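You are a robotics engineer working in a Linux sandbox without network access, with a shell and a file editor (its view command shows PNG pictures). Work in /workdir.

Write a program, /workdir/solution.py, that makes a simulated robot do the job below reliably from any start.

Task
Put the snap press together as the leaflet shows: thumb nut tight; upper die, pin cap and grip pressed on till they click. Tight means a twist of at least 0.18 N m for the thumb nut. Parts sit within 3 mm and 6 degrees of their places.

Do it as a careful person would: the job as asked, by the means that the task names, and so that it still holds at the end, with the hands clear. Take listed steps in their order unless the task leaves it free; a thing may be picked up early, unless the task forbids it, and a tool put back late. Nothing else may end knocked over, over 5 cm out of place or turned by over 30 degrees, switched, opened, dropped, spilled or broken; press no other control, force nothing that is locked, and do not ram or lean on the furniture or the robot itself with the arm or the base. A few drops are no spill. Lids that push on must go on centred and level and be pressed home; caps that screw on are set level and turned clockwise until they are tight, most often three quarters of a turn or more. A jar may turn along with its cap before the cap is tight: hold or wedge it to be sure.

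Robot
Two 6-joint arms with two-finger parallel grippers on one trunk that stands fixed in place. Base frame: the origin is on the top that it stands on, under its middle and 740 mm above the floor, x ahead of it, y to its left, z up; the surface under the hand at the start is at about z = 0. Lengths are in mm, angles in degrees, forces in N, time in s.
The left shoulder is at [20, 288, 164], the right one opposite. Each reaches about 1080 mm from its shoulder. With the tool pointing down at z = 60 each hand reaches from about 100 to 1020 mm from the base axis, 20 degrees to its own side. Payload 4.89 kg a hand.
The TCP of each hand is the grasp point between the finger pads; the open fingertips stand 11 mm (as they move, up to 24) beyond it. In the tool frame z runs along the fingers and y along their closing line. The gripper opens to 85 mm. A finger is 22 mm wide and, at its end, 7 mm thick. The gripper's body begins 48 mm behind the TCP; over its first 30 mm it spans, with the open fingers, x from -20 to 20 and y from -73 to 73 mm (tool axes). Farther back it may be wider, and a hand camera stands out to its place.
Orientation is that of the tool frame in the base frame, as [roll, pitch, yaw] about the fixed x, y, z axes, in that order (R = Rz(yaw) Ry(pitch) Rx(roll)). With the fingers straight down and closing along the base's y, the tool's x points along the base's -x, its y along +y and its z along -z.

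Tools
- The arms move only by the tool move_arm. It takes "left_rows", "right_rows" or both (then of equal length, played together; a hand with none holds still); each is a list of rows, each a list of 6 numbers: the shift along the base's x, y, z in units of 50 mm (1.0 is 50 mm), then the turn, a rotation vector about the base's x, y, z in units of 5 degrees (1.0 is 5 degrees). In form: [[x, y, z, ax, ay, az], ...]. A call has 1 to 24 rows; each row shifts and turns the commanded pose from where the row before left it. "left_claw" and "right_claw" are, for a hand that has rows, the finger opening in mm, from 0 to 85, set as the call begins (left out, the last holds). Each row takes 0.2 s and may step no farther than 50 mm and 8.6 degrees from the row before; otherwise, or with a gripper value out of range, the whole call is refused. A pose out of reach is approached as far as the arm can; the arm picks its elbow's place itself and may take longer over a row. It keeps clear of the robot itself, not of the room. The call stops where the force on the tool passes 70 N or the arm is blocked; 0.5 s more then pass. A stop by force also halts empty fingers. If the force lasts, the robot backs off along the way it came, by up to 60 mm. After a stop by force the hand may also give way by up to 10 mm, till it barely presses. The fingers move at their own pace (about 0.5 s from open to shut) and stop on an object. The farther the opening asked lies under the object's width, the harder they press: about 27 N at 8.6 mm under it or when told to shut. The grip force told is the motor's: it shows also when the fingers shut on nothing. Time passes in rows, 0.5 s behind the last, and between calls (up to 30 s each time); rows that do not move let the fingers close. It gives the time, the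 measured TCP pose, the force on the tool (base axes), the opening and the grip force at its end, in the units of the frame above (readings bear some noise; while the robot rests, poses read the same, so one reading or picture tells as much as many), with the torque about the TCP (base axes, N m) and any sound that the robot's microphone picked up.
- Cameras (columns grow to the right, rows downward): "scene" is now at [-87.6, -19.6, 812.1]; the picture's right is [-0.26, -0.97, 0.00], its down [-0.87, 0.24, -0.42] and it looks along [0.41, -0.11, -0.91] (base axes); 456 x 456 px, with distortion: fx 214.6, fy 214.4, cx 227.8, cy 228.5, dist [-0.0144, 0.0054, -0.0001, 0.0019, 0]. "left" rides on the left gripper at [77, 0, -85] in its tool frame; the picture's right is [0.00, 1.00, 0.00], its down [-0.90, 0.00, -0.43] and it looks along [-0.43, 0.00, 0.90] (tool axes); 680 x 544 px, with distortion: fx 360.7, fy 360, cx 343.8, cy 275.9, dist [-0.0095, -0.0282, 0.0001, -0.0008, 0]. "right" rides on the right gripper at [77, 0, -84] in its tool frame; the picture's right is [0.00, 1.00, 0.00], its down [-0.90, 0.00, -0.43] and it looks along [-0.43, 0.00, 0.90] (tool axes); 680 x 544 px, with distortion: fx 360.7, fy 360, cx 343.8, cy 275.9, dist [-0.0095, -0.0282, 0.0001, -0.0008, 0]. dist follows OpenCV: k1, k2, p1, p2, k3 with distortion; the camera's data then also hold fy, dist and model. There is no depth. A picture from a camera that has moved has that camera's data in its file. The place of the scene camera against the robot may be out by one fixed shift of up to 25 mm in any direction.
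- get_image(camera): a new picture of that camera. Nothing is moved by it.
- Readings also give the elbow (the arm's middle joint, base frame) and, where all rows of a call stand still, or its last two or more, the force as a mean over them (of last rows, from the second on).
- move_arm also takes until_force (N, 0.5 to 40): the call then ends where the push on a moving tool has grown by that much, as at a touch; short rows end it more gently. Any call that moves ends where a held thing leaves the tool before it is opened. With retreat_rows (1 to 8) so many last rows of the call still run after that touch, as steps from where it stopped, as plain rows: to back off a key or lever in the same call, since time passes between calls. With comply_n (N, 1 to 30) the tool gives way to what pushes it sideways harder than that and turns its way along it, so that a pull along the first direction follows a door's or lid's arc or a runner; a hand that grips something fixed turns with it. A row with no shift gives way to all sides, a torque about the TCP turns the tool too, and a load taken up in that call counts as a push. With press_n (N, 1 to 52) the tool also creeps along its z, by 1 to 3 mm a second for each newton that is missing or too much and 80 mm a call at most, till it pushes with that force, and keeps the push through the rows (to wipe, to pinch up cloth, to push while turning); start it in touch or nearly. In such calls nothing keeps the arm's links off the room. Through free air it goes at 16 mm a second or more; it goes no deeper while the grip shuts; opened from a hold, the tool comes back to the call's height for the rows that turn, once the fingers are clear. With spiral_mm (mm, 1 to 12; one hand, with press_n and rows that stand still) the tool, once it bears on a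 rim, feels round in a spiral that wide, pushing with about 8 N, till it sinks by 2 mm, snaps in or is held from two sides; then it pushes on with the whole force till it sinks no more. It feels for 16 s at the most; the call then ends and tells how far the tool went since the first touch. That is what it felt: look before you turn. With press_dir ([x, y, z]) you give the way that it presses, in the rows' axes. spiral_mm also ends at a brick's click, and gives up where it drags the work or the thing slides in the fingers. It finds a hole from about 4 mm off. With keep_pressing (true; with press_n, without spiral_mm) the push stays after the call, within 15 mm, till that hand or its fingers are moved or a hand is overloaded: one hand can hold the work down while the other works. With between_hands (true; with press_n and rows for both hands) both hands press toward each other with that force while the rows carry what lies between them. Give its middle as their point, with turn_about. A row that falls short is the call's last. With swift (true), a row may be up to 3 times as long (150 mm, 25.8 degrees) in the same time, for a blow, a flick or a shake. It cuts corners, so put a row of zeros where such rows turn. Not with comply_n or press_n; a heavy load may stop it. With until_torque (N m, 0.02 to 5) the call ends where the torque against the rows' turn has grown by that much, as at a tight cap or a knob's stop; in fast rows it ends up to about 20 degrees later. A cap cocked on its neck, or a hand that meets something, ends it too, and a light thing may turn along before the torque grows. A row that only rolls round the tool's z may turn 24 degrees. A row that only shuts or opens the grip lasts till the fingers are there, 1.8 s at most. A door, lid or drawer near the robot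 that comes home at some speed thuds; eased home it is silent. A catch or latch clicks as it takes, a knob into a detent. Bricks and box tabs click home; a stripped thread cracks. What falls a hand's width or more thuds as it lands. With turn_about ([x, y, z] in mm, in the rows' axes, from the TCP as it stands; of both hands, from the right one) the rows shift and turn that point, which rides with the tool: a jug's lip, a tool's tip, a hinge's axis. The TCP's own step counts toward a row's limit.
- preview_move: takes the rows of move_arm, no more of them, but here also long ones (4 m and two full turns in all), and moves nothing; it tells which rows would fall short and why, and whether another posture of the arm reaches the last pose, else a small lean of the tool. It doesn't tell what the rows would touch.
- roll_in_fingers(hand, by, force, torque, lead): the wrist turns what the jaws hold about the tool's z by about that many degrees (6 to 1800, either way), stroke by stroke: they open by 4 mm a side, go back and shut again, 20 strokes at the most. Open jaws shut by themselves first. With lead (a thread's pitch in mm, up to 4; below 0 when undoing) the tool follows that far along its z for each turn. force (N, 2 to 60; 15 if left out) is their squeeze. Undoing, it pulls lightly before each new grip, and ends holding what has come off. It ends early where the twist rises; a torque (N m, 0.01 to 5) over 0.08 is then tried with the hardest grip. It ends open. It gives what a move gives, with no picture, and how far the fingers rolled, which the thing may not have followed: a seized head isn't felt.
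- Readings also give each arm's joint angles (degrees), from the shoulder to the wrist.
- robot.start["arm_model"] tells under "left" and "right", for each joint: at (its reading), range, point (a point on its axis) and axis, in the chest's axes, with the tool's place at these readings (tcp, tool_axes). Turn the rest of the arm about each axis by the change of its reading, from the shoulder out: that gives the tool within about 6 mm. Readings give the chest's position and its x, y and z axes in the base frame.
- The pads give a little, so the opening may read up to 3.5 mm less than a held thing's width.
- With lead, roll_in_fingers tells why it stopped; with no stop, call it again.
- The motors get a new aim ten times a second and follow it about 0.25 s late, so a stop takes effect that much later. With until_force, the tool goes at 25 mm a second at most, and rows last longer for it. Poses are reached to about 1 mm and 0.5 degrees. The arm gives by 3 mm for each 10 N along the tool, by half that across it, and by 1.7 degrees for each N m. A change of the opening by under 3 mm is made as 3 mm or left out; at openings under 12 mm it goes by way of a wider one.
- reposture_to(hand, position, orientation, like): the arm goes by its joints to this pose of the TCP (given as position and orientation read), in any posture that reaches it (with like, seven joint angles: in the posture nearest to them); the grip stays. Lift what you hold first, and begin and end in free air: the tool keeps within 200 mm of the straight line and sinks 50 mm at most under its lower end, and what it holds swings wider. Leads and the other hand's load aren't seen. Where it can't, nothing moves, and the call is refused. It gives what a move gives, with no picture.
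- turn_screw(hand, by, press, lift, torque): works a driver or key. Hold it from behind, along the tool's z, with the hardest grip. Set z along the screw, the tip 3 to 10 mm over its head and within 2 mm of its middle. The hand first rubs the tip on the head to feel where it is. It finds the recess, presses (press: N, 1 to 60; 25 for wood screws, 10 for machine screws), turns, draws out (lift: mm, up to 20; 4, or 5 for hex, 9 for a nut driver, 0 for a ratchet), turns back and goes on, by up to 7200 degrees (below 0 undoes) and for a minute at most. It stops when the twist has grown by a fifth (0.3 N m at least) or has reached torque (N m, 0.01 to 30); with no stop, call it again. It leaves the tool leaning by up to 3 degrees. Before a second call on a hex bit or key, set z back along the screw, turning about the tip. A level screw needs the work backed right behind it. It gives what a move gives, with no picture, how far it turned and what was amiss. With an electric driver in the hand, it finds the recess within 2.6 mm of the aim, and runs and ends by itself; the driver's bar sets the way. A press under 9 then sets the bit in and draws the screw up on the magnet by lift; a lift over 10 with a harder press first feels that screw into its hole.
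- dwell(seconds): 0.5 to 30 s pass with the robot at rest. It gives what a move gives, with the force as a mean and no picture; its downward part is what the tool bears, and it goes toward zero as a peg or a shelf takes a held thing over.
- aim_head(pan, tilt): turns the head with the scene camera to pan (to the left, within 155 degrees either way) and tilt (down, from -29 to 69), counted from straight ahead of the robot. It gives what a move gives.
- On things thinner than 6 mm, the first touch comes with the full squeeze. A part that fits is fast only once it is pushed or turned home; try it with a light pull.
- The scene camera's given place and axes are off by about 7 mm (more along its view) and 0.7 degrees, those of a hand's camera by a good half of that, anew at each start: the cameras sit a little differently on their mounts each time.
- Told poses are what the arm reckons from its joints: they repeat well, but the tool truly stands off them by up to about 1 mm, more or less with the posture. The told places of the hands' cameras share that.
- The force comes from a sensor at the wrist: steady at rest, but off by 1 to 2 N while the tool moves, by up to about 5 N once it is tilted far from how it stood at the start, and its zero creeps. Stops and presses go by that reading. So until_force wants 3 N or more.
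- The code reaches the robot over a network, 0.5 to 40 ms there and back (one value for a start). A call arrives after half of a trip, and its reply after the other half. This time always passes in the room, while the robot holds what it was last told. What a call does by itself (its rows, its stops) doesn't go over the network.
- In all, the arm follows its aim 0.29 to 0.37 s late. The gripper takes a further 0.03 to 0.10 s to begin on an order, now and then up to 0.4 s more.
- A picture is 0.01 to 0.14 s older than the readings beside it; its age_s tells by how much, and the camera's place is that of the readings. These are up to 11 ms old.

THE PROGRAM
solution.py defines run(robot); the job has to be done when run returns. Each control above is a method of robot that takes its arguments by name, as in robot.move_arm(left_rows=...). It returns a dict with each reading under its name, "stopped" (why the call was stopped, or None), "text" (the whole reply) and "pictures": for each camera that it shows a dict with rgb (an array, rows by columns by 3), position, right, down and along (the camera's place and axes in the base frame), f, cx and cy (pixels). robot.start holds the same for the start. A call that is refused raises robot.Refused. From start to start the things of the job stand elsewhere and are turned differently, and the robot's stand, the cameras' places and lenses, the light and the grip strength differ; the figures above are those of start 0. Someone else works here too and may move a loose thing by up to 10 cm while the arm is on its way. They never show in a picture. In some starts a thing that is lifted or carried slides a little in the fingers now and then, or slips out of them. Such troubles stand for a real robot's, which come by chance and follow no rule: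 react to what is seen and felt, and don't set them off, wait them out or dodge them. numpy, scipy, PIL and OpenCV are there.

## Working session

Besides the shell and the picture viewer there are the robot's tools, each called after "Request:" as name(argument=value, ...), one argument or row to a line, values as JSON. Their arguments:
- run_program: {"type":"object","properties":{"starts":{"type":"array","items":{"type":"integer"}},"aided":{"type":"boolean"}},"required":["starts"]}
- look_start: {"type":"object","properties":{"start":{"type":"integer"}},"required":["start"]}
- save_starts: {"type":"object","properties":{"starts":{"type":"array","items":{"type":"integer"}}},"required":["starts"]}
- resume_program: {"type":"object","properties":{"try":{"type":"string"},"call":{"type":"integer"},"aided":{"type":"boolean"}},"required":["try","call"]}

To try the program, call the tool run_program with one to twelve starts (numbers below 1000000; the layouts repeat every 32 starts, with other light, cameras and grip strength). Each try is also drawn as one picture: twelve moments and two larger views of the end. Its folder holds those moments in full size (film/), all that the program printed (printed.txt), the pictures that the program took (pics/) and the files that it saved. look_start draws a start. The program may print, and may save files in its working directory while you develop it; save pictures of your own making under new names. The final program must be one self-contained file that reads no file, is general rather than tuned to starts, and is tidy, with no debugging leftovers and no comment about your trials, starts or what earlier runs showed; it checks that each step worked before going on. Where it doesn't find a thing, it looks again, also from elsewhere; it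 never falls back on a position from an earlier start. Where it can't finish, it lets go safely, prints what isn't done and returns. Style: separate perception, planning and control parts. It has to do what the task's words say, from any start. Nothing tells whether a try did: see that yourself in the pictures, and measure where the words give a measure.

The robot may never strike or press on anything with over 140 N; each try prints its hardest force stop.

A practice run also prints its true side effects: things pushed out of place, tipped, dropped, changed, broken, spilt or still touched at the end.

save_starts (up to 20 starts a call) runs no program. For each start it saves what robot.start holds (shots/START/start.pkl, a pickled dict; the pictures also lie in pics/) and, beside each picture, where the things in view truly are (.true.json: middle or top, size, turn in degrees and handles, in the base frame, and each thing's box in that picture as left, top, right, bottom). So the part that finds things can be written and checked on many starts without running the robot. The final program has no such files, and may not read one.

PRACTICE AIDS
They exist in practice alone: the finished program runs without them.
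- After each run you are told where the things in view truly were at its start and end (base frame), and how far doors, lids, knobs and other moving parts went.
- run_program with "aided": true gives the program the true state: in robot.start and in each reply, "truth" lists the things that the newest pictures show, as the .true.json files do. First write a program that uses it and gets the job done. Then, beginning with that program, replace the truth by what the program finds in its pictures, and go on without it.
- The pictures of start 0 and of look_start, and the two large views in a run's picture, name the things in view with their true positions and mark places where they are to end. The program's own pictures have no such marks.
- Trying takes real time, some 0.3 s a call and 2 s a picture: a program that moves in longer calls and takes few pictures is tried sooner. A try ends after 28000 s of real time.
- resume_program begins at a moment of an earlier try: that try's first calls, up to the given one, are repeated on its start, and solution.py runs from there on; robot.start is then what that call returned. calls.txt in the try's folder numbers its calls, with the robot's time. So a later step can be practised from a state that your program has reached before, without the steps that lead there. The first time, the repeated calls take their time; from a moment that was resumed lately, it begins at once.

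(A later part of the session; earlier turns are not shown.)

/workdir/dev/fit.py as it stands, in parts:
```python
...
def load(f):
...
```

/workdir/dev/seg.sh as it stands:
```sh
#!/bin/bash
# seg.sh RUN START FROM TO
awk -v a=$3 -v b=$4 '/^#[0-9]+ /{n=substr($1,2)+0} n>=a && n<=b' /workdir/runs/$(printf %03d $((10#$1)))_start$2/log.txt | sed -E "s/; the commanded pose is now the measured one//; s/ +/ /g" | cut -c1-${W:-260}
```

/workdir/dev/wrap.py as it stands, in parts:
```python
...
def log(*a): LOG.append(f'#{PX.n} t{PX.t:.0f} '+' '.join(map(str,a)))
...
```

```bash
cd /workdir; W=330 dev/seg.sh 048 218 835 960; W=330 dev/seg.sh 048 218 300 372
```

```text
#835 t1456 search 0.71 lever grip c[ 274.17 -387.17 14.71] ax[ 0.62 -0.78 -0.1 ] err[ 0.17 -2.17 -0.29] tilt 96 4s
#835 t1456 plan right w23 to seat tip r8.2 h32.6 pick h160 t18 camup fringe 180 16 5s
#840 t1470 follow 0.62 d[-0.33 -0.02 0.27] lever grip c[ 273.83 -387.19 14.98] ax[ 0.61 -0.79 -0.1 ] err[-0.17 -2.19 -0.02] tilt 96
#843 t1473 follow 0.50 d[ 0.18 -0.26 0.31] lever grip c[ 274.01 -387.45 15.29] ax[ 0.61 -0.79 -0.1 ] err[ 0.01 -2.45 0.29] tilt 96
#846 t1477 picked lever grip opening 22.1 cpu 1s
#846 t1477 == state picked lever grip
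#863 t1514 press [0.0, 0.48, 0.58] [331.02 29.8 -0.17 0.01 -0. 0.37] [329.0, 30.0, 98.0]
#863 t1514 slid search 3s [-0.75 -0.06 -1.94 -0.04 -2.86 0.17]
#863 t1514 gauge 0.43 h-126 t18 camdn views 3 d[-1.61 -0.09 -1.73] r[-0.05 -2.16 0.23] slack [0. 0. 0.] [-0.17 0.62 -0.45] [-1.09 0.13 0.57] lever grip c[ 330.88 -137.36 222.4 ] ax[ 0.01 -0.89 0.45] err[-0.12 0.64 1.4 ] tilt 63 | host [ 0.56 29.32 180.27]
#869 t1527 [move_arm] {'until_force': 3} l:p[329.8 101.5 176.2] F[-0.8 2.4 -5.2] T[-0.73 0.14 0.26] o0.0 g22.6 stop=stopped in row 6 (left hand): ASKED 
#870 t1529 [move_arm] {'until_force': 6} r:p[ 337.4 -124.4 229.7] F[ 0.2 -1. -0.2] T[ 0.04 0.05 -0.02] o22.1 g27.2 stop=stopped in row 5 (right hand): ASKED 
#870 t1529 slide left 48.13 F[ 0.2 -1. -0.2] off [ 1.09 -43.73 20.09 -0.17 -0.12 0.18]
#871 t1546 [move_arm] {'press_n': 8, 'press_dir': [-0.014377266925009933, 0.9115071790495514, -0.41103279277553906], 'spiral_mm': 3} r:p[ 340.1 -122.5 229.7] F[-0.9 -8. 3.6] T[-0.09 0.07 0.08] o22.1 g27.7 stop= {'the right tool went since the first touch': [2.6, 1.6, 0.2]}
#871 t1546 ["right joints allow a turn about the tool's z of: [50.0, -290.0]", 'the right tool went since the first touch: [2.6, 1.6, 0.2]']
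#872 t1547 [move_arm] {'until_force': 6} r:p[ 340.2 -122.7 229.6] F[-0.2 -1.7 0.1] T[-0.06 0.03 0.01] o22.1 g27.5 stop=stopped in row 2 (right hand): ASKED 
#872 t1547 slide left 46.61 F[-0.2 -1.7 0.1] off [ 0.79 -42.52 19.09 0.2 -0.29 0.27]
#873 t1564 [move_arm] {'press_n': 8, 'press_dir': [-0.014377266925009933, 0.9115071790495514, -0.41103279277553906], 'spiral_mm': 3} r:p[ 341.8 -120.7 230.6] F[-0.3 -9.9 2.6] T[-0.13 0.06 0.09] o22.1 g28.2 stop= {'the right tool went since the first touch': [1.4, 1.6, 1.2]}
#873 t1564 ["right joints allow a turn about the tool's z of: [50.0, -290.0]", 'the right tool went since the first touch: [1.4, 1.6, 1.2]']
#874 t1565 [move_arm] {'until_force': 6} r:p[ 342.2 -120.5 230.6] F[-0.3 -1.4 -0.7] T[-0.09 -0.05 0.02] o22.1 g27.7 stop=stopped in row 3 (right hand): ASKED 
#874 t1565 slide left 45.04 F[-0.3 -1.4 -0.7] off [ 1.22 -40.95 18.71 0.29 -0.59 0.23]
#875 t1582 [move_arm] {'press_n': 8, 'press_dir': [-0.014377266925009933, 0.9115071790495514, -0.41103279277553906], 'spiral_mm': 3} r:p[ 344.2 -119.2 231.9] F[ 0. -8. 2.3] T[-0.14 0.04 0.08] o22.1 g27.6 stop= {'the right tool went since the first touch': [2.4, 1.2, 1.0]}
#875 t1582 ["right joints allow a turn about the tool's z of: [50.0, -290.0]", 'the right tool went since the first touch: [2.4, 1.2, 1.0]']
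#876 t1583 TROUBLE lever grip : the lever grip doesn't go in @ ['step', 'mount', 'press_home', 'insert'] l:[329.8 101.7 176.2] h-99 t96 camup o0.0 F[-1.1 2.1 -5.3] r:[ 344. -126.1 234.8] h-127 t16 camdn o22.1 F[ 0.4 -0.1 -0.9]
#876 t1583 == state trouble
#885 t1594 press [0.56] [331.19 29.91 -0.01 0.01 0. 0. ] [329.0, 30.0, 98.0]
#899 t1615 press [0.0, 0.61, 0.48] [331.34 29.81 -0.1 0.01 -0. 0.44] [329.0, 30.0, 98.0]
#899 t1615 slid search 2s [-2.51 -0.14 -0.95 0.05 -1.73 -0.27]
#899 t1615 gauge 0.42 h-130 t15 camdn views 3 d[-3.62 -0.18 -0.33] r[ 0.07 -1.42 -0.4 ] slack [0. 0. 0.] [-1.09 -0.42 0.47] [-0.5 0.05 -0.47] lever grip c[ 333.8 -140.05 221. ] ax[ 0.01 -0.91 0.42] err[-0.2 -0.05 1. ] tilt 65 | host [ 0.44 30.51 180.42]
#914 t1639 press [0.0, 0.43, 0.64] [331.39 29.88 -0.09 0.01 -0. 0.38] [329.0, 30.0, 98.0]
#914 t1639 slid search 3s [ 0.66 -0.07 -0.42 -0.03 -0.13 0.09]
#914 t1639 gauge 0.43 h-134 t15 camdn views 3 d[-0.1 -0.14 0.1 ] r[-0.01 -0.08 -0.03] slack [0. 0. 0.] [-0.56 0.13 -0.57] [-0.76 -0.27 0.31] lever grip c[ 335.24 -135.57 218.72] ax[ 0.02 -0.91 0.41] err[-0.76 -0.57 0.72] tilt 66 | host [ 0.59 30.83 180.62]
#922 t1655 [move_arm] {'until_force': 3} l:p[330.8 101.3 175.1] F[-1. 1.7 -5.7] T[-0.78 0.1 0.29] o0.0 g23.0 stop=stopped in row 6 (left hand): ASKED 
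#923 t1656 [move_arm] {'until_force': 6} r:p[ 338.8 -121.7 228.8] F[-0.2 -1.4 0.1] T[-0.02 0.01 0.02] o22.1 g27.5 stop=stopped in row 4 (right hand): ASKED 
#923 t1656 slide left 49.69 F[-0.2 -1.4 0.1] off [ 1.74 -45.24 20.52 0.26 0.3 0.11]
#924 t1674 [move_arm] {'press_n': 8, 'press_dir': [-0.013940192411377587, 0.9135320994380491, -0.406527704261108], 'spiral_mm': 3} r:p[ 335.7 -120.1 227.9] F[-0.2 -8.8 1.4] T[-0.16 -0.02 0.06] o22.1 g27.7 stop= {'the right tool went since the first touch': [-2.6, 1.6, -0.6]}
#924 t1674 ["right joints allow a turn about the tool's z of: [50.0, -290.0]", 'the right tool went since the first touch: [-2.6, 1.6, -0.6]']
#925 t1674 [move_arm] {'until_force': 6} r:p[ 335.7 -119.9 228.3] F[-0.3 -0.4 -0.9] T[ 0.01 -0.02 -0.01] o22.1 g27.7 stop=stopped in row 3 (right hand): ASKED 
#925 t1674 slide left 47.83 F[-0.3 -0.4 -0.9] off [ 0.77 -43.43 20.04 0.31 0.39 -0.67]
#926 t1692 [move_arm] {'press_n': 8, 'press_dir': [-0.013940192411377587, 0.9135320994380491, -0.406527704261108], 'spiral_mm': 3} r:p[ 334.9 -117.9 228.8] F[-0.1 -8.4 0.2] T[-0.13 -0.02 0.06] o21.4 g27.9 stop= {'the right tool went since the first touch': [-1.0, 1.4, 0.9]}
#926 t1692 ["right joints allow a turn about the tool's z of: [50.0, -290.0]", 'the right tool went since the first touch: [-1.0, 1.4, 0.9]']
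#927 t1693 [move_arm] {'until_force': 6} r:p[ 335.6 -117.3 229.9] F[-0.1 -0.1 -0.8] T[-0.02 0.01 -0.01] o21.4 g27.6 stop=stopped in row 3 (right hand): ASKED 
#927 t1693 slide left 46.15 F[-0.1 -0.1 -0.8] off [ 1.31 -41.57 20.05 0.3 -0.01 0.1 ]
#928 t1704 [move_arm] {'press_n': 8, 'press_dir': [-0.013940192411377587, 0.9135320994380491, -0.406527704261108], 'spiral_mm': 3} r:p[332.7 -71.4 210.7] F[ 0.1 -2.4 0. ] T[ 0.01 0.01 -0.01] o21.4 g28.1 stop=stopped in row 2 (right hand): it sank and bears again, or is held from two sides {'the right tool went since the first to
#928 t1704 ["right joints allow a turn about the tool's z of: [40.0, -300.0]", 'the right tool went since the first touch: [-1.9, 45.4, -18.7]', 'stopped in row 2 (right hand): it sank and bears again, or is held from two sides']
#929 t1704 slide left -3.12 F[-0.1 -1.1 -0.1] off [-0.18 2.84 -1.3 0. 0.1 -0.02]
#935 t1712 [move_arm] {} l:p[331.2 101.4 176. ] F[-1.1 8.4 -5. ] T[-0.78 0.14 0.2 ] o0.0 g22.1 r:p[332.8 -70.1 209.5] F[ 0.1 -15.5 4.3] T[-0.17 0.03 0.02] o21.4 g27.7 stop= {'heard': 'snap'}
#951 t1737 inspect [0.22, 0.43, 0.4] off [-0.1 6.57 0.67] lever grip c[332.24 -79.84 200.08] ax[ 0.04 -0.89 0.46] err[-0.76 4.16 1.08] tilt 65
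#951 t1737 DONE lever grip
#951 t1737 == state lever grip done
#958 t1754 MOUNTED 11
#959 t1754 VERDICT press [329.0, 30.0, 98.0] -90.0 {'guide': 1.0, 'b nut': 0.3, 'r die': 1.4, 'shing': 1.1, 'pring': 1.0, 'ram': 1.4, 'lever': 2.5, 't pin': 0.5, 'n cap': 0.5, ' grip': 4.0}
#959 t1754 end
#303 t571 press [0.57, 0.58, 0.57] [330.04 28.97 0.22 0.04 0.01 0.01] [329.0, 30.0, 98.0]
#303 t571 slid search 3s [ -6.02 0.2 -0.07 -0.04 -15.43 -0.15]
#303 t571 gauge 0.42 h110 t60 camup views 3 d[-7.56 0.33 -3.69] r[ -0.04 -15.09 -0.18] slack [0. 0. 0.] [ 0.75 -0.01 1.6 ] [ 0.74 -0.01 1.65] lower die c[332.28 -13.34 51.84] ax[-0.1 0.24 0.96] err[ 3.28 -7.34 -5.16] tilt 0 | host [-0. 0. 0.]
#317 t603 press [0.57, 0.61, 0.59] [329.71 28.97 0.29 0.06 0.01 0.06] [329.0, 30.0, 98.0]
#317 t603 slid search 8s [ 0.34 0.02 0.07 0. 0.37 -0. ]
#317 t603 gauge 0.27 h100 t75 camup views 3 d[0. 0. 0.] r[0. 0. 0.] slack [0. 0. 0.] [ 0.79 -0.03 1.69] [ 0.19 -0.01 1.51] lower die c[330.32 -6.4 57.48] ax[-0. -0. 1.] err[ 2.32 -5.4 -6.52] tilt 15 | host [0. 0. 0.]
#321 t618 [move_arm] {'until_force': 6} l:p[331.9 -20.6 72.5] F[-1.5 0.6 0.8] T[-0.17 -0.01 -0.26] o18.8 g27.8 stop=stopped in row 7 (left hand): ASKED 
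#321 t618 slide left 4.10 F[-1.5 0.6 0.8] off [-0.39 -0.53 4.1 0.06 0.35 0.06]
#322 t635 [move_arm] {'press_n': 8, 'press_dir': [-0.00017219602546976446, 0.0009960980718830136, -0.999999489068378], 'spiral_mm': 3} l:p[328.4 -19.6 71.8] F[-0.2 -0.1 6.9] T[ 0. -0.01 -0.31] o18.8 g27.7 stop= {'the left tool went since the first touch': [-3.5, 0.9, -0.6]}
#322 t635 ["left joints allow a turn about the tool's z of: [160.0, -180.0]", 'the left tool went since the first touch: [-3.5, 0.9, -0.6]']
#347 t675 inspect [0.19, 0.31, 0.24, 0.18, 0.21, 0.21] off [-3.67 1.58 2.64] lower die c[326.15 -4.58 46.34] ax[ 0.01 -0.01 1. ] err[ 6.15 120.42 38.34] tilt 59
#347 t675 TROUBLE lower die : the lower die doesn't sit at its place @ ['step', 'mount', '_in', 'inspect'] l:[257.6 35.6 79.2] h-30 t45 camup o84.8 F[-0.8 1.4 -0.3] r:[358.7 -36.9 118.9] h135 t55 camdn o85.1 F[-1.2 0. -3.4]
#347 t675 == state trouble
#354 t682 press [0.67] [328.86 30.67 -0.22 0.04 -0.01 -0. ] [329.0, 30.0, 98.0]
#363 t694 search 0.30 lower die c[324.76 -2.61 42.17] ax[-0. -0.02 1. ] err[ 4.76 122.39 34.17] tilt 59 1s
```

```bash
cd /workdir; for f in runs/04[3-8]*/log.txt; do echo "$(dirname $f | cut -d/ -f2) $(grep -h 'inspect.*lever grip' $f | tail -1 | cut -c1-200)"; done | grep inspect | cut -c1-220
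```

```text
044_start102 #818 t1314   inspect [0.61, 0.61] off [ 1.29 -0.21 -0.8 ] lever grip c[ 331.62 -134.9   198.67] ax[ 0.02 -0.91  0.42] err[ 0.62  1.1  -0.33] tilt 65
044_start103 #848 t1319   inspect [0.61, 0.67] off [ 0.9   1.3  -0.63] lever grip c[328.29 -86.53 199.07] ax[-0.01 -0.91  0.42] err[1.29 0.47 0.07] tilt 65
044_start107 #892 t1501   inspect [0.67, 0.66] off [-0.74  1.93 -0.67] lever grip c[ 329.46 -183.09  199.22] ax[ 0.01 -0.91  0.42] err[-0.54  1.91  0.22] tilt 65
044_start108 #784 t1271   inspect [0.66, 0.63] off [ 0.01  0.87 -0.88] lever grip c[329.65 -85.56 198.49] ax[ 0.   -0.91  0.42] err[-0.35 -1.56 -0.51] tilt 66
044_start109 #826 t1339   inspect [0.71, 0.76] off [ 0.5   1.57 -0.77] lever grip c[ 330.47 -235.35  198.75] ax[ 0.01 -0.91  0.42] err[ 0.47 -0.35 -0.25] tilt 65
044_start114 #832 t1408   inspect [0.61, 0.66] off [-0.11  0.31 -0.67] lever grip c[327.65 -86.68 198.96] ax[-0.   -0.91  0.42] err[-0.35  0.32 -0.04] tilt 65
044_start119 #884 t1480   inspect [0.56, 0.61] off [-0.33  0.84 -0.78] lever grip c[327.61 -84.37 199.15] ax[-0.   -0.91  0.42] err[-1.39 -0.37  0.15] tilt 65
044_start124 #885 t1409   inspect [0.64, 0.72] off [ 0.67 -0.48 -0.56] lever grip c[ 329.16 -137.5   199.09] ax[ 0.01 -0.9   0.43] err[0.16 0.5  0.09] tilt 65
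044_start127 #810 t1319   inspect [0.61, 0.66] off [ 0.71  1.66 -0.88] lever grip c[330.73 -85.45 198.28] ax[ 0.   -0.91  0.42] err[ 0.73 -1.45 -0.72] tilt 65
045_start131 #877 t1427   inspect [0.64, 0.69] off [-0.44  1.52 -0.31] lever grip c[329.65 -85.86 198.77] ax[ 0.   -0.91  0.42] err[-0.35 -1.86 -0.23] tilt 65
045_start136 #816 t1288   inspect [0.62, 0.73] off [-1.29  0.99 -0.66] lever grip c[ 327.84 -133.85  198.67] ax[ 0.01 -0.91  0.42] err[-1.16  2.15 -0.33] tilt 65
045_start137 #849 t1393   inspect [0.66, 0.75] off [ 0.    1.83 -0.45] lever grip c[ 324.4  -235.43  198.73] ax[-0.01 -0.91  0.42] err[-1.6  -1.43 -0.27] tilt 65
045_start138 #904 t1498   inspect [0.66, 0.75] off [-0.82  0.17 -0.49] lever grip c[ 329.47 -136.95  198.62] ax[ 0.01 -0.91  0.42] err[-0.53 -0.95 -0.38] tilt 65
045_start142 #772 t1234   inspect [0.59, 0.7] off [ 0.95  1.52 -0.56] lever grip c[329.78 -84.41 198.79] ax[ 0.01 -0.91  0.42] err[-1.22 -0.41 -0.21] tilt 65
045_start145 #816 t1296   inspect [0.65, 0.77] off [ 0.45 -0.21 -0.63] lever grip c[ 331.4  -184.15  199.3 ] ax[ 0.01 -0.91  0.42] err[-0.6   1.85  0.3 ] tilt 65
045_start157 #830 t1394   inspect [0.68, 0.75] off [ 0.05 -0.23 -0.41] lever grip c[ 330.59 -186.63  199.  ] ax[ 0.01 -0.91  0.42] err[0.59 0.37 0.  ] tilt 65
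045_start158 #860 t1414   inspect [0.63, 0.64] off [-1.58  0.54 -0.82] lever grip c[326.71 -84.98 198.62] ax[ 0.   -0.91  0.42] err[-0.29  0.02 -0.38] tilt 65
047_start193 #812 t1393   inspect [0.7, 0.68] off [-0.42 -1.26 -0.59] lever grip c[ 330.59 -138.05  198.89] ax[ 0.01 -0.91  0.42] err[-0.41 -0.05 -0.11] tilt 65
047_start197 #804 t1357   inspect [0.67, 0.78] off [ 0.66 -0.13 -0.43] lever grip c[329.4  -86.75 198.95] ax[ 0.   -0.91  0.42] err[ 1.4  -0.75 -0.05] tilt 65
047_start207 #1011 t1820   inspect [0.6, 0.65] off [ 0.34  1.44 -0.29] lever grip c[328.95 -85.53 199.21] ax[ 0.   -0.91  0.42] err[-0.05  0.47  0.21] tilt 65
047_start208 #1032 t1812   inspect [0.62, 0.68] off [-0.02  1.63 -0.72] lever grip c[331.43 -84.69 198.75] ax[ 0.   -0.91  0.42] err[ 2.43 -1.69 -0.25] tilt 65
047_start211 #1105 t2010   inspect [0.63, 0.63] off [ 0.76  2.07 -0.81] lever grip c[328.6  -84.13 199.01] ax[-0.01 -0.91  0.42] err[0.6  0.87 0.01] tilt 65
047_start212 #883 t1554   inspect [0.57, 0.73] off [ 0.25  3.26 -1.  ] lever grip c[329.6  -83.33 198.37] ax[ 0.   -0.91  0.42] err[ 1.6   0.67 -0.63] tilt 65
047_start213 #892 t1590   inspect [0.69, 0.58] off [ 0.05  0.46 -0.66] lever grip c[ 332.24 -232.61  198.87] ax[ 0.02 -0.91  0.42] err[ 0.24  1.39 -0.13] tilt 65
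047_start214 #966 t1690   inspect [0.49, 0.75] off [ 0.15  1.58 -0.85] lever grip c[330.05 -82.54 198.44] ax[ 0.01 -0.9   0.43] err[ 1.05  1.46 -0.56] tilt 65
047_start216 #804 t1379   inspect [0.71, 0.74] off [-0.93  1.22 -0.71] lever grip c[ 328.06 -183.53  198.72] ax[ 0.   -0.91  0.42] err[ 0.06  1.47 -0.28] tilt 65
048_start218 #951 t1737   inspect [0.22, 0.43, 0.4] off [-0.1   6.57  0.67] lever grip c[332.24 -79.84 200.08] ax[ 0.04 -0.89  0.46] err[-0.76  4.16  1.08] tilt 65
048_start224 #1289 t2215   inspect [0.67, 0.69] off [-1.27  1.71 -0.95] lever grip c[ 329.75 -233.77  198.75] ax[ 0.   -0.91  0.42] err[ 0.75  1.23 -0.25] tilt 65
048_start225 #818 t1408   inspect [0.6, 0.78] off [ 0.27 -0.54 -0.57] lever grip c[ 329.51 -137.95  198.88] ax[ 0.01 -0.91  0.42] err[-0.49 -0.95 -0.12] tilt 65
048_start226 #855 t1426   inspect [0.66, 0.76] off [ 0.99  2.44 -0.79] lever grip c[ 329.5  -185.03  198.65] ax[ 0.   -0.91  0.42] err[-0.5  -0.03 -0.35] tilt 65
048_start227 #1006 t1709   inspect [0.64, 0.68] off [-0.33  2.11 -0.52] lever grip c[327.8  -83.13 198.84] ax[-0.   -0.91  0.42] err[-0.2   0.87 -0.16] tilt 65
048_start228 #855 t1492   inspect [0.56, 0.55] off [ 0.21  1.42 -0.74] lever grip c[330.73 -83.29 198.87] ax[ 0.01 -0.91  0.42] err[-0.27  1.71 -0.13] tilt 65
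048_start237 #887 t1560   inspect [0.68, 0.69] off [ 0.01  1.19 -0.68] lever grip c[ 328.91 -232.65  198.84] ax[ 0.   -0.91  0.42] err[-0.09  1.35 -0.16] tilt 65
048_start242 #967 t1762   inspect [0.51, 0.55] off [-0.3  -0.91 -0.64] lever grip c[330.71 -86.52 198.81] ax[ 0.01 -0.91  0.42] err[ 0.71 -0.52 -0.19] tilt 65
048_start249 #840 t1480   inspect [0.66, 0.67] off [ 0.08  1.77 -0.59] lever grip c[331.77 -83.99 198.62] ax[ 0.01 -0.91  0.42] err[ 1.77  0.01 -0.38] tilt 65
```

```bash
cd /workdir; cat > /tmp/t111.py <<'E'
import pickle,glob,numpy as np
for d in sorted(glob.glob('runs/04[3-8]_*')):
    try: S=pickle.load(open(d+'/shots.pkl','rb'))
    except Exception: continue
    if 'MOUNTED 11' not in open(d+'/log.txt').read(): continue
    T={}
    for e in S:
        for t in e['truth'] or []: T[t['name']]=t
    p=T['press frame']
    est=S[-1]['things']['press']
    print(d[5:],'press',p['centre'][:2],p['yaw'],'est',est[:2,3].round(1),round(np.degrees(np.arctan2(est[1,0],est[0,0])),1),'| x:',*[f"{n[-5:]} {T[n]['centre'][0]:.0f}" for n in('lower die','guide bushing','ram','press lever','lever grip')],'yaw',T['press lever']['yaw'],'gy',T['lever grip']['centre'][1]-p['centre'][1])
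E
python3 /tmp/t111.py
```

```text
044_start102 press [329.0, -21.0] -89.0 est [329.3 -19. ] 0.6 | x: r die 330 shing 330 ram 330 lever 330  grip 331 yaw -89.0 gy -115.0
044_start103 press [328.0, 30.0] -90.0 est [329.5  30.3] -0.3 | x: r die 328 shing 328 ram 328 lever 328  grip 327 yaw -91.0 gy -117.0
044_start107 press [328.0, -71.0] -90.0 est [328.4 -69.2] 0.9 | x: r die 329 shing 329 ram 330 lever 329  grip 330 yaw -89.0 gy -114.0
044_start108 press [329.0, 30.0] -90.0 est [329.8  29.5] -0.1 | x: r die 329 shing 329 ram 329 lever 329  grip 330 yaw -90.0 gy -114.0
044_start109 press [329.0, -121.0] -90.0 est [ 329.4 -121.2] 0.3 | x: r die 329 shing 330 ram 330 lever 330  grip 330 yaw -90.0 gy -114.0
044_start114 press [329.0, 30.0] -90.0 est [327.8  30.6] 0.2 | x: r die 328 shing 329 ram 329 lever 329  grip 328 yaw -90.0 gy -117.0
044_start119 press [329.0, 30.0] -90.0 est [327.9  30.3] -0.0 | x: r die 328 shing 328 ram 328 lever 329  grip 329 yaw -90.0 gy -114.0
044_start124 press [329.0, -21.0] -90.0 est [329.3 -19.4] 0.2 | x: r die 329 shing 329 ram 330 lever 329  grip 329 yaw -90.0 gy -117.0
044_start127 press [329.0, 30.0] -90.0 est [330.6  28.9] -0.3 | x: r die 329 shing 330 ram 330 lever 330  grip 330 yaw -90.0 gy -114.0
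045_start131 press [329.0, 30.0] -90.0 est [329.1  28.6] 0.5 | x: r die 329 shing 329 ram 329 lever 330  grip 330 yaw -90.0 gy -114.0
045_start136 press [329.0, -21.0] -90.0 est [327.4 -18.9] 0.9 | x: r die 329 shing 330 ram 330 lever 329  grip 329 yaw -90.0 gy -115.0
045_start137 press [327.0, -120.0] -91.0 est [ 326.  -121.5] -0.8 | x: r die 326 shing 327 ram 327 lever 326  grip 326 yaw -90.0 gy -114.0
045_start138 press [329.0, -21.0] -90.0 est [328.8 -21.1] 0.7 | x: r die 329 shing 330 ram 330 lever 329  grip 330 yaw -90.0 gy -115.0
045_start142 press [329.0, 30.0] -90.0 est [328.7  30. ] 0.1 | x: r die 329 shing 330 ram 330 lever 330  grip 331 yaw -90.0 gy -114.0
045_start145 press [329.0, -69.0] -89.0 est [329.3 -68.2] 0.8 | x: r die 330 shing 330 ram 329 lever 331  grip 332 yaw -89.0 gy -117.0
045_start157 press [329.0, -71.0] -90.0 est [329.3 -70.6] 0.7 | x: r die 329 shing 329 ram 329 lever 330  grip 330 yaw -90.0 gy -116.0
045_start158 press [329.0, 30.0] -90.0 est [328.3  30.9] 0.0 | x: r die 329 shing 329 ram 329 lever 328  grip 327 yaw -90.0 gy -115.0
047_start193 press [329.0, -21.0] -90.0 est [329.6 -20.9] 0.7 | x: r die 329 shing 330 ram 329 lever 330  grip 331 yaw -89.0 gy -117.0
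047_start197 press [328.0, 30.0] -90.0 est [330.4  29.1] -0.8 | x: r die 328 shing 329 ram 329 lever 328  grip 328 yaw -90.0 gy -116.0
047_start207 press [329.0, 30.0] -90.0 est [328.8  28.9] -0.1 | x: r die 329 shing 329 ram 330 lever 329  grip 329 yaw -90.0 gy -116.0
047_start208 press [329.0, 31.0] -90.0 est [331.4  29.5] 0.0 | x: r die 328 shing 328 ram 328 lever 329  grip 329 yaw -90.0 gy -114.0
047_start211 press [329.0, 30.0] -90.0 est [329.3  29.6] -0.7 | x: r die 330 shing 330 ram 331 lever 329  grip 328 yaw -90.0 gy -115.0
047_start212 press [328.0, 30.0] -90.0 est [329.9  29.2] -0.3 | x: r die 329 shing 328 ram 328 lever 328  grip 328 yaw -90.0 gy -114.0
047_start213 press [329.0, -120.0] -90.0 est [ 329.2 -117.3] 1.5 | x: r die 329 shing 329 ram 329 lever 330  grip 332 yaw -89.0 gy -114.0
047_start214 press [328.0, 30.0] -90.0 est [330.2  31.8] -0.2 | x: r die 329 shing 329 ram 330 lever 328  grip 329 yaw -90.0 gy -114.0
047_start216 press [328.0, -70.0] -90.0 est [328.1 -68.9] 0.4 | x: r die 328 shing 329 ram 329 lever 328  grip 328 yaw -90.0 gy -115.0
048_start218 press [329.0, 30.0] -90.0 est [331.5  29.4] 0.4 | x: r die 329 shing 328 ram 328 lever 331  grip 333 yaw -88.0 gy -114.0
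048_start224 press [329.0, -121.0] -90.0 est [ 330.3 -119.7] 0.4 | x: r die 329 shing 329 ram 330 lever 329  grip 329 yaw -90.0 gy -114.0
048_start225 press [329.0, -21.0] -90.0 est [328.6 -21.6] 0.3 | x: r die 328 shing 328 ram 328 lever 329  grip 330 yaw -89.0 gy -116.0
048_start226 press [329.0, -71.0] -90.0 est [328.3 -71.7] 0.1 | x: r die 329 shing 329 ram 329 lever 330  grip 330 yaw -90.0 gy -114.0
048_start227 press [329.0, 30.0] -90.0 est [328.1  30.6] 0.0 | x: r die 329 shing 328 ram 328 lever 329  grip 328 yaw -90.0 gy -114.0
048_start228 press [329.0, 30.0] -90.0 est [328.6  31.1] 0.9 | x: r die 329 shing 330 ram 330 lever 330  grip 331 yaw -89.0 gy -115.0
048_start237 press [329.0, -120.0] -90.0 est [ 328.6 -118. ] 0.2 | x: r die 329 shing 329 ram 329 lever 329  grip 329 yaw -90.0 gy -114.0
048_start242 press [329.0, 30.0] -90.0 est [329.5  30.2] 0.8 | x: r die 329 shing 329 ram 330 lever 330  grip 330 yaw -90.0 gy -116.0
048_start249 press [329.0, 30.0] -90.0 est [331.6  30. ] 0.1 | x: r die 329 shing 329 ram 329 lever 329  grip 330 yaw -90.0 gy -114.0
```

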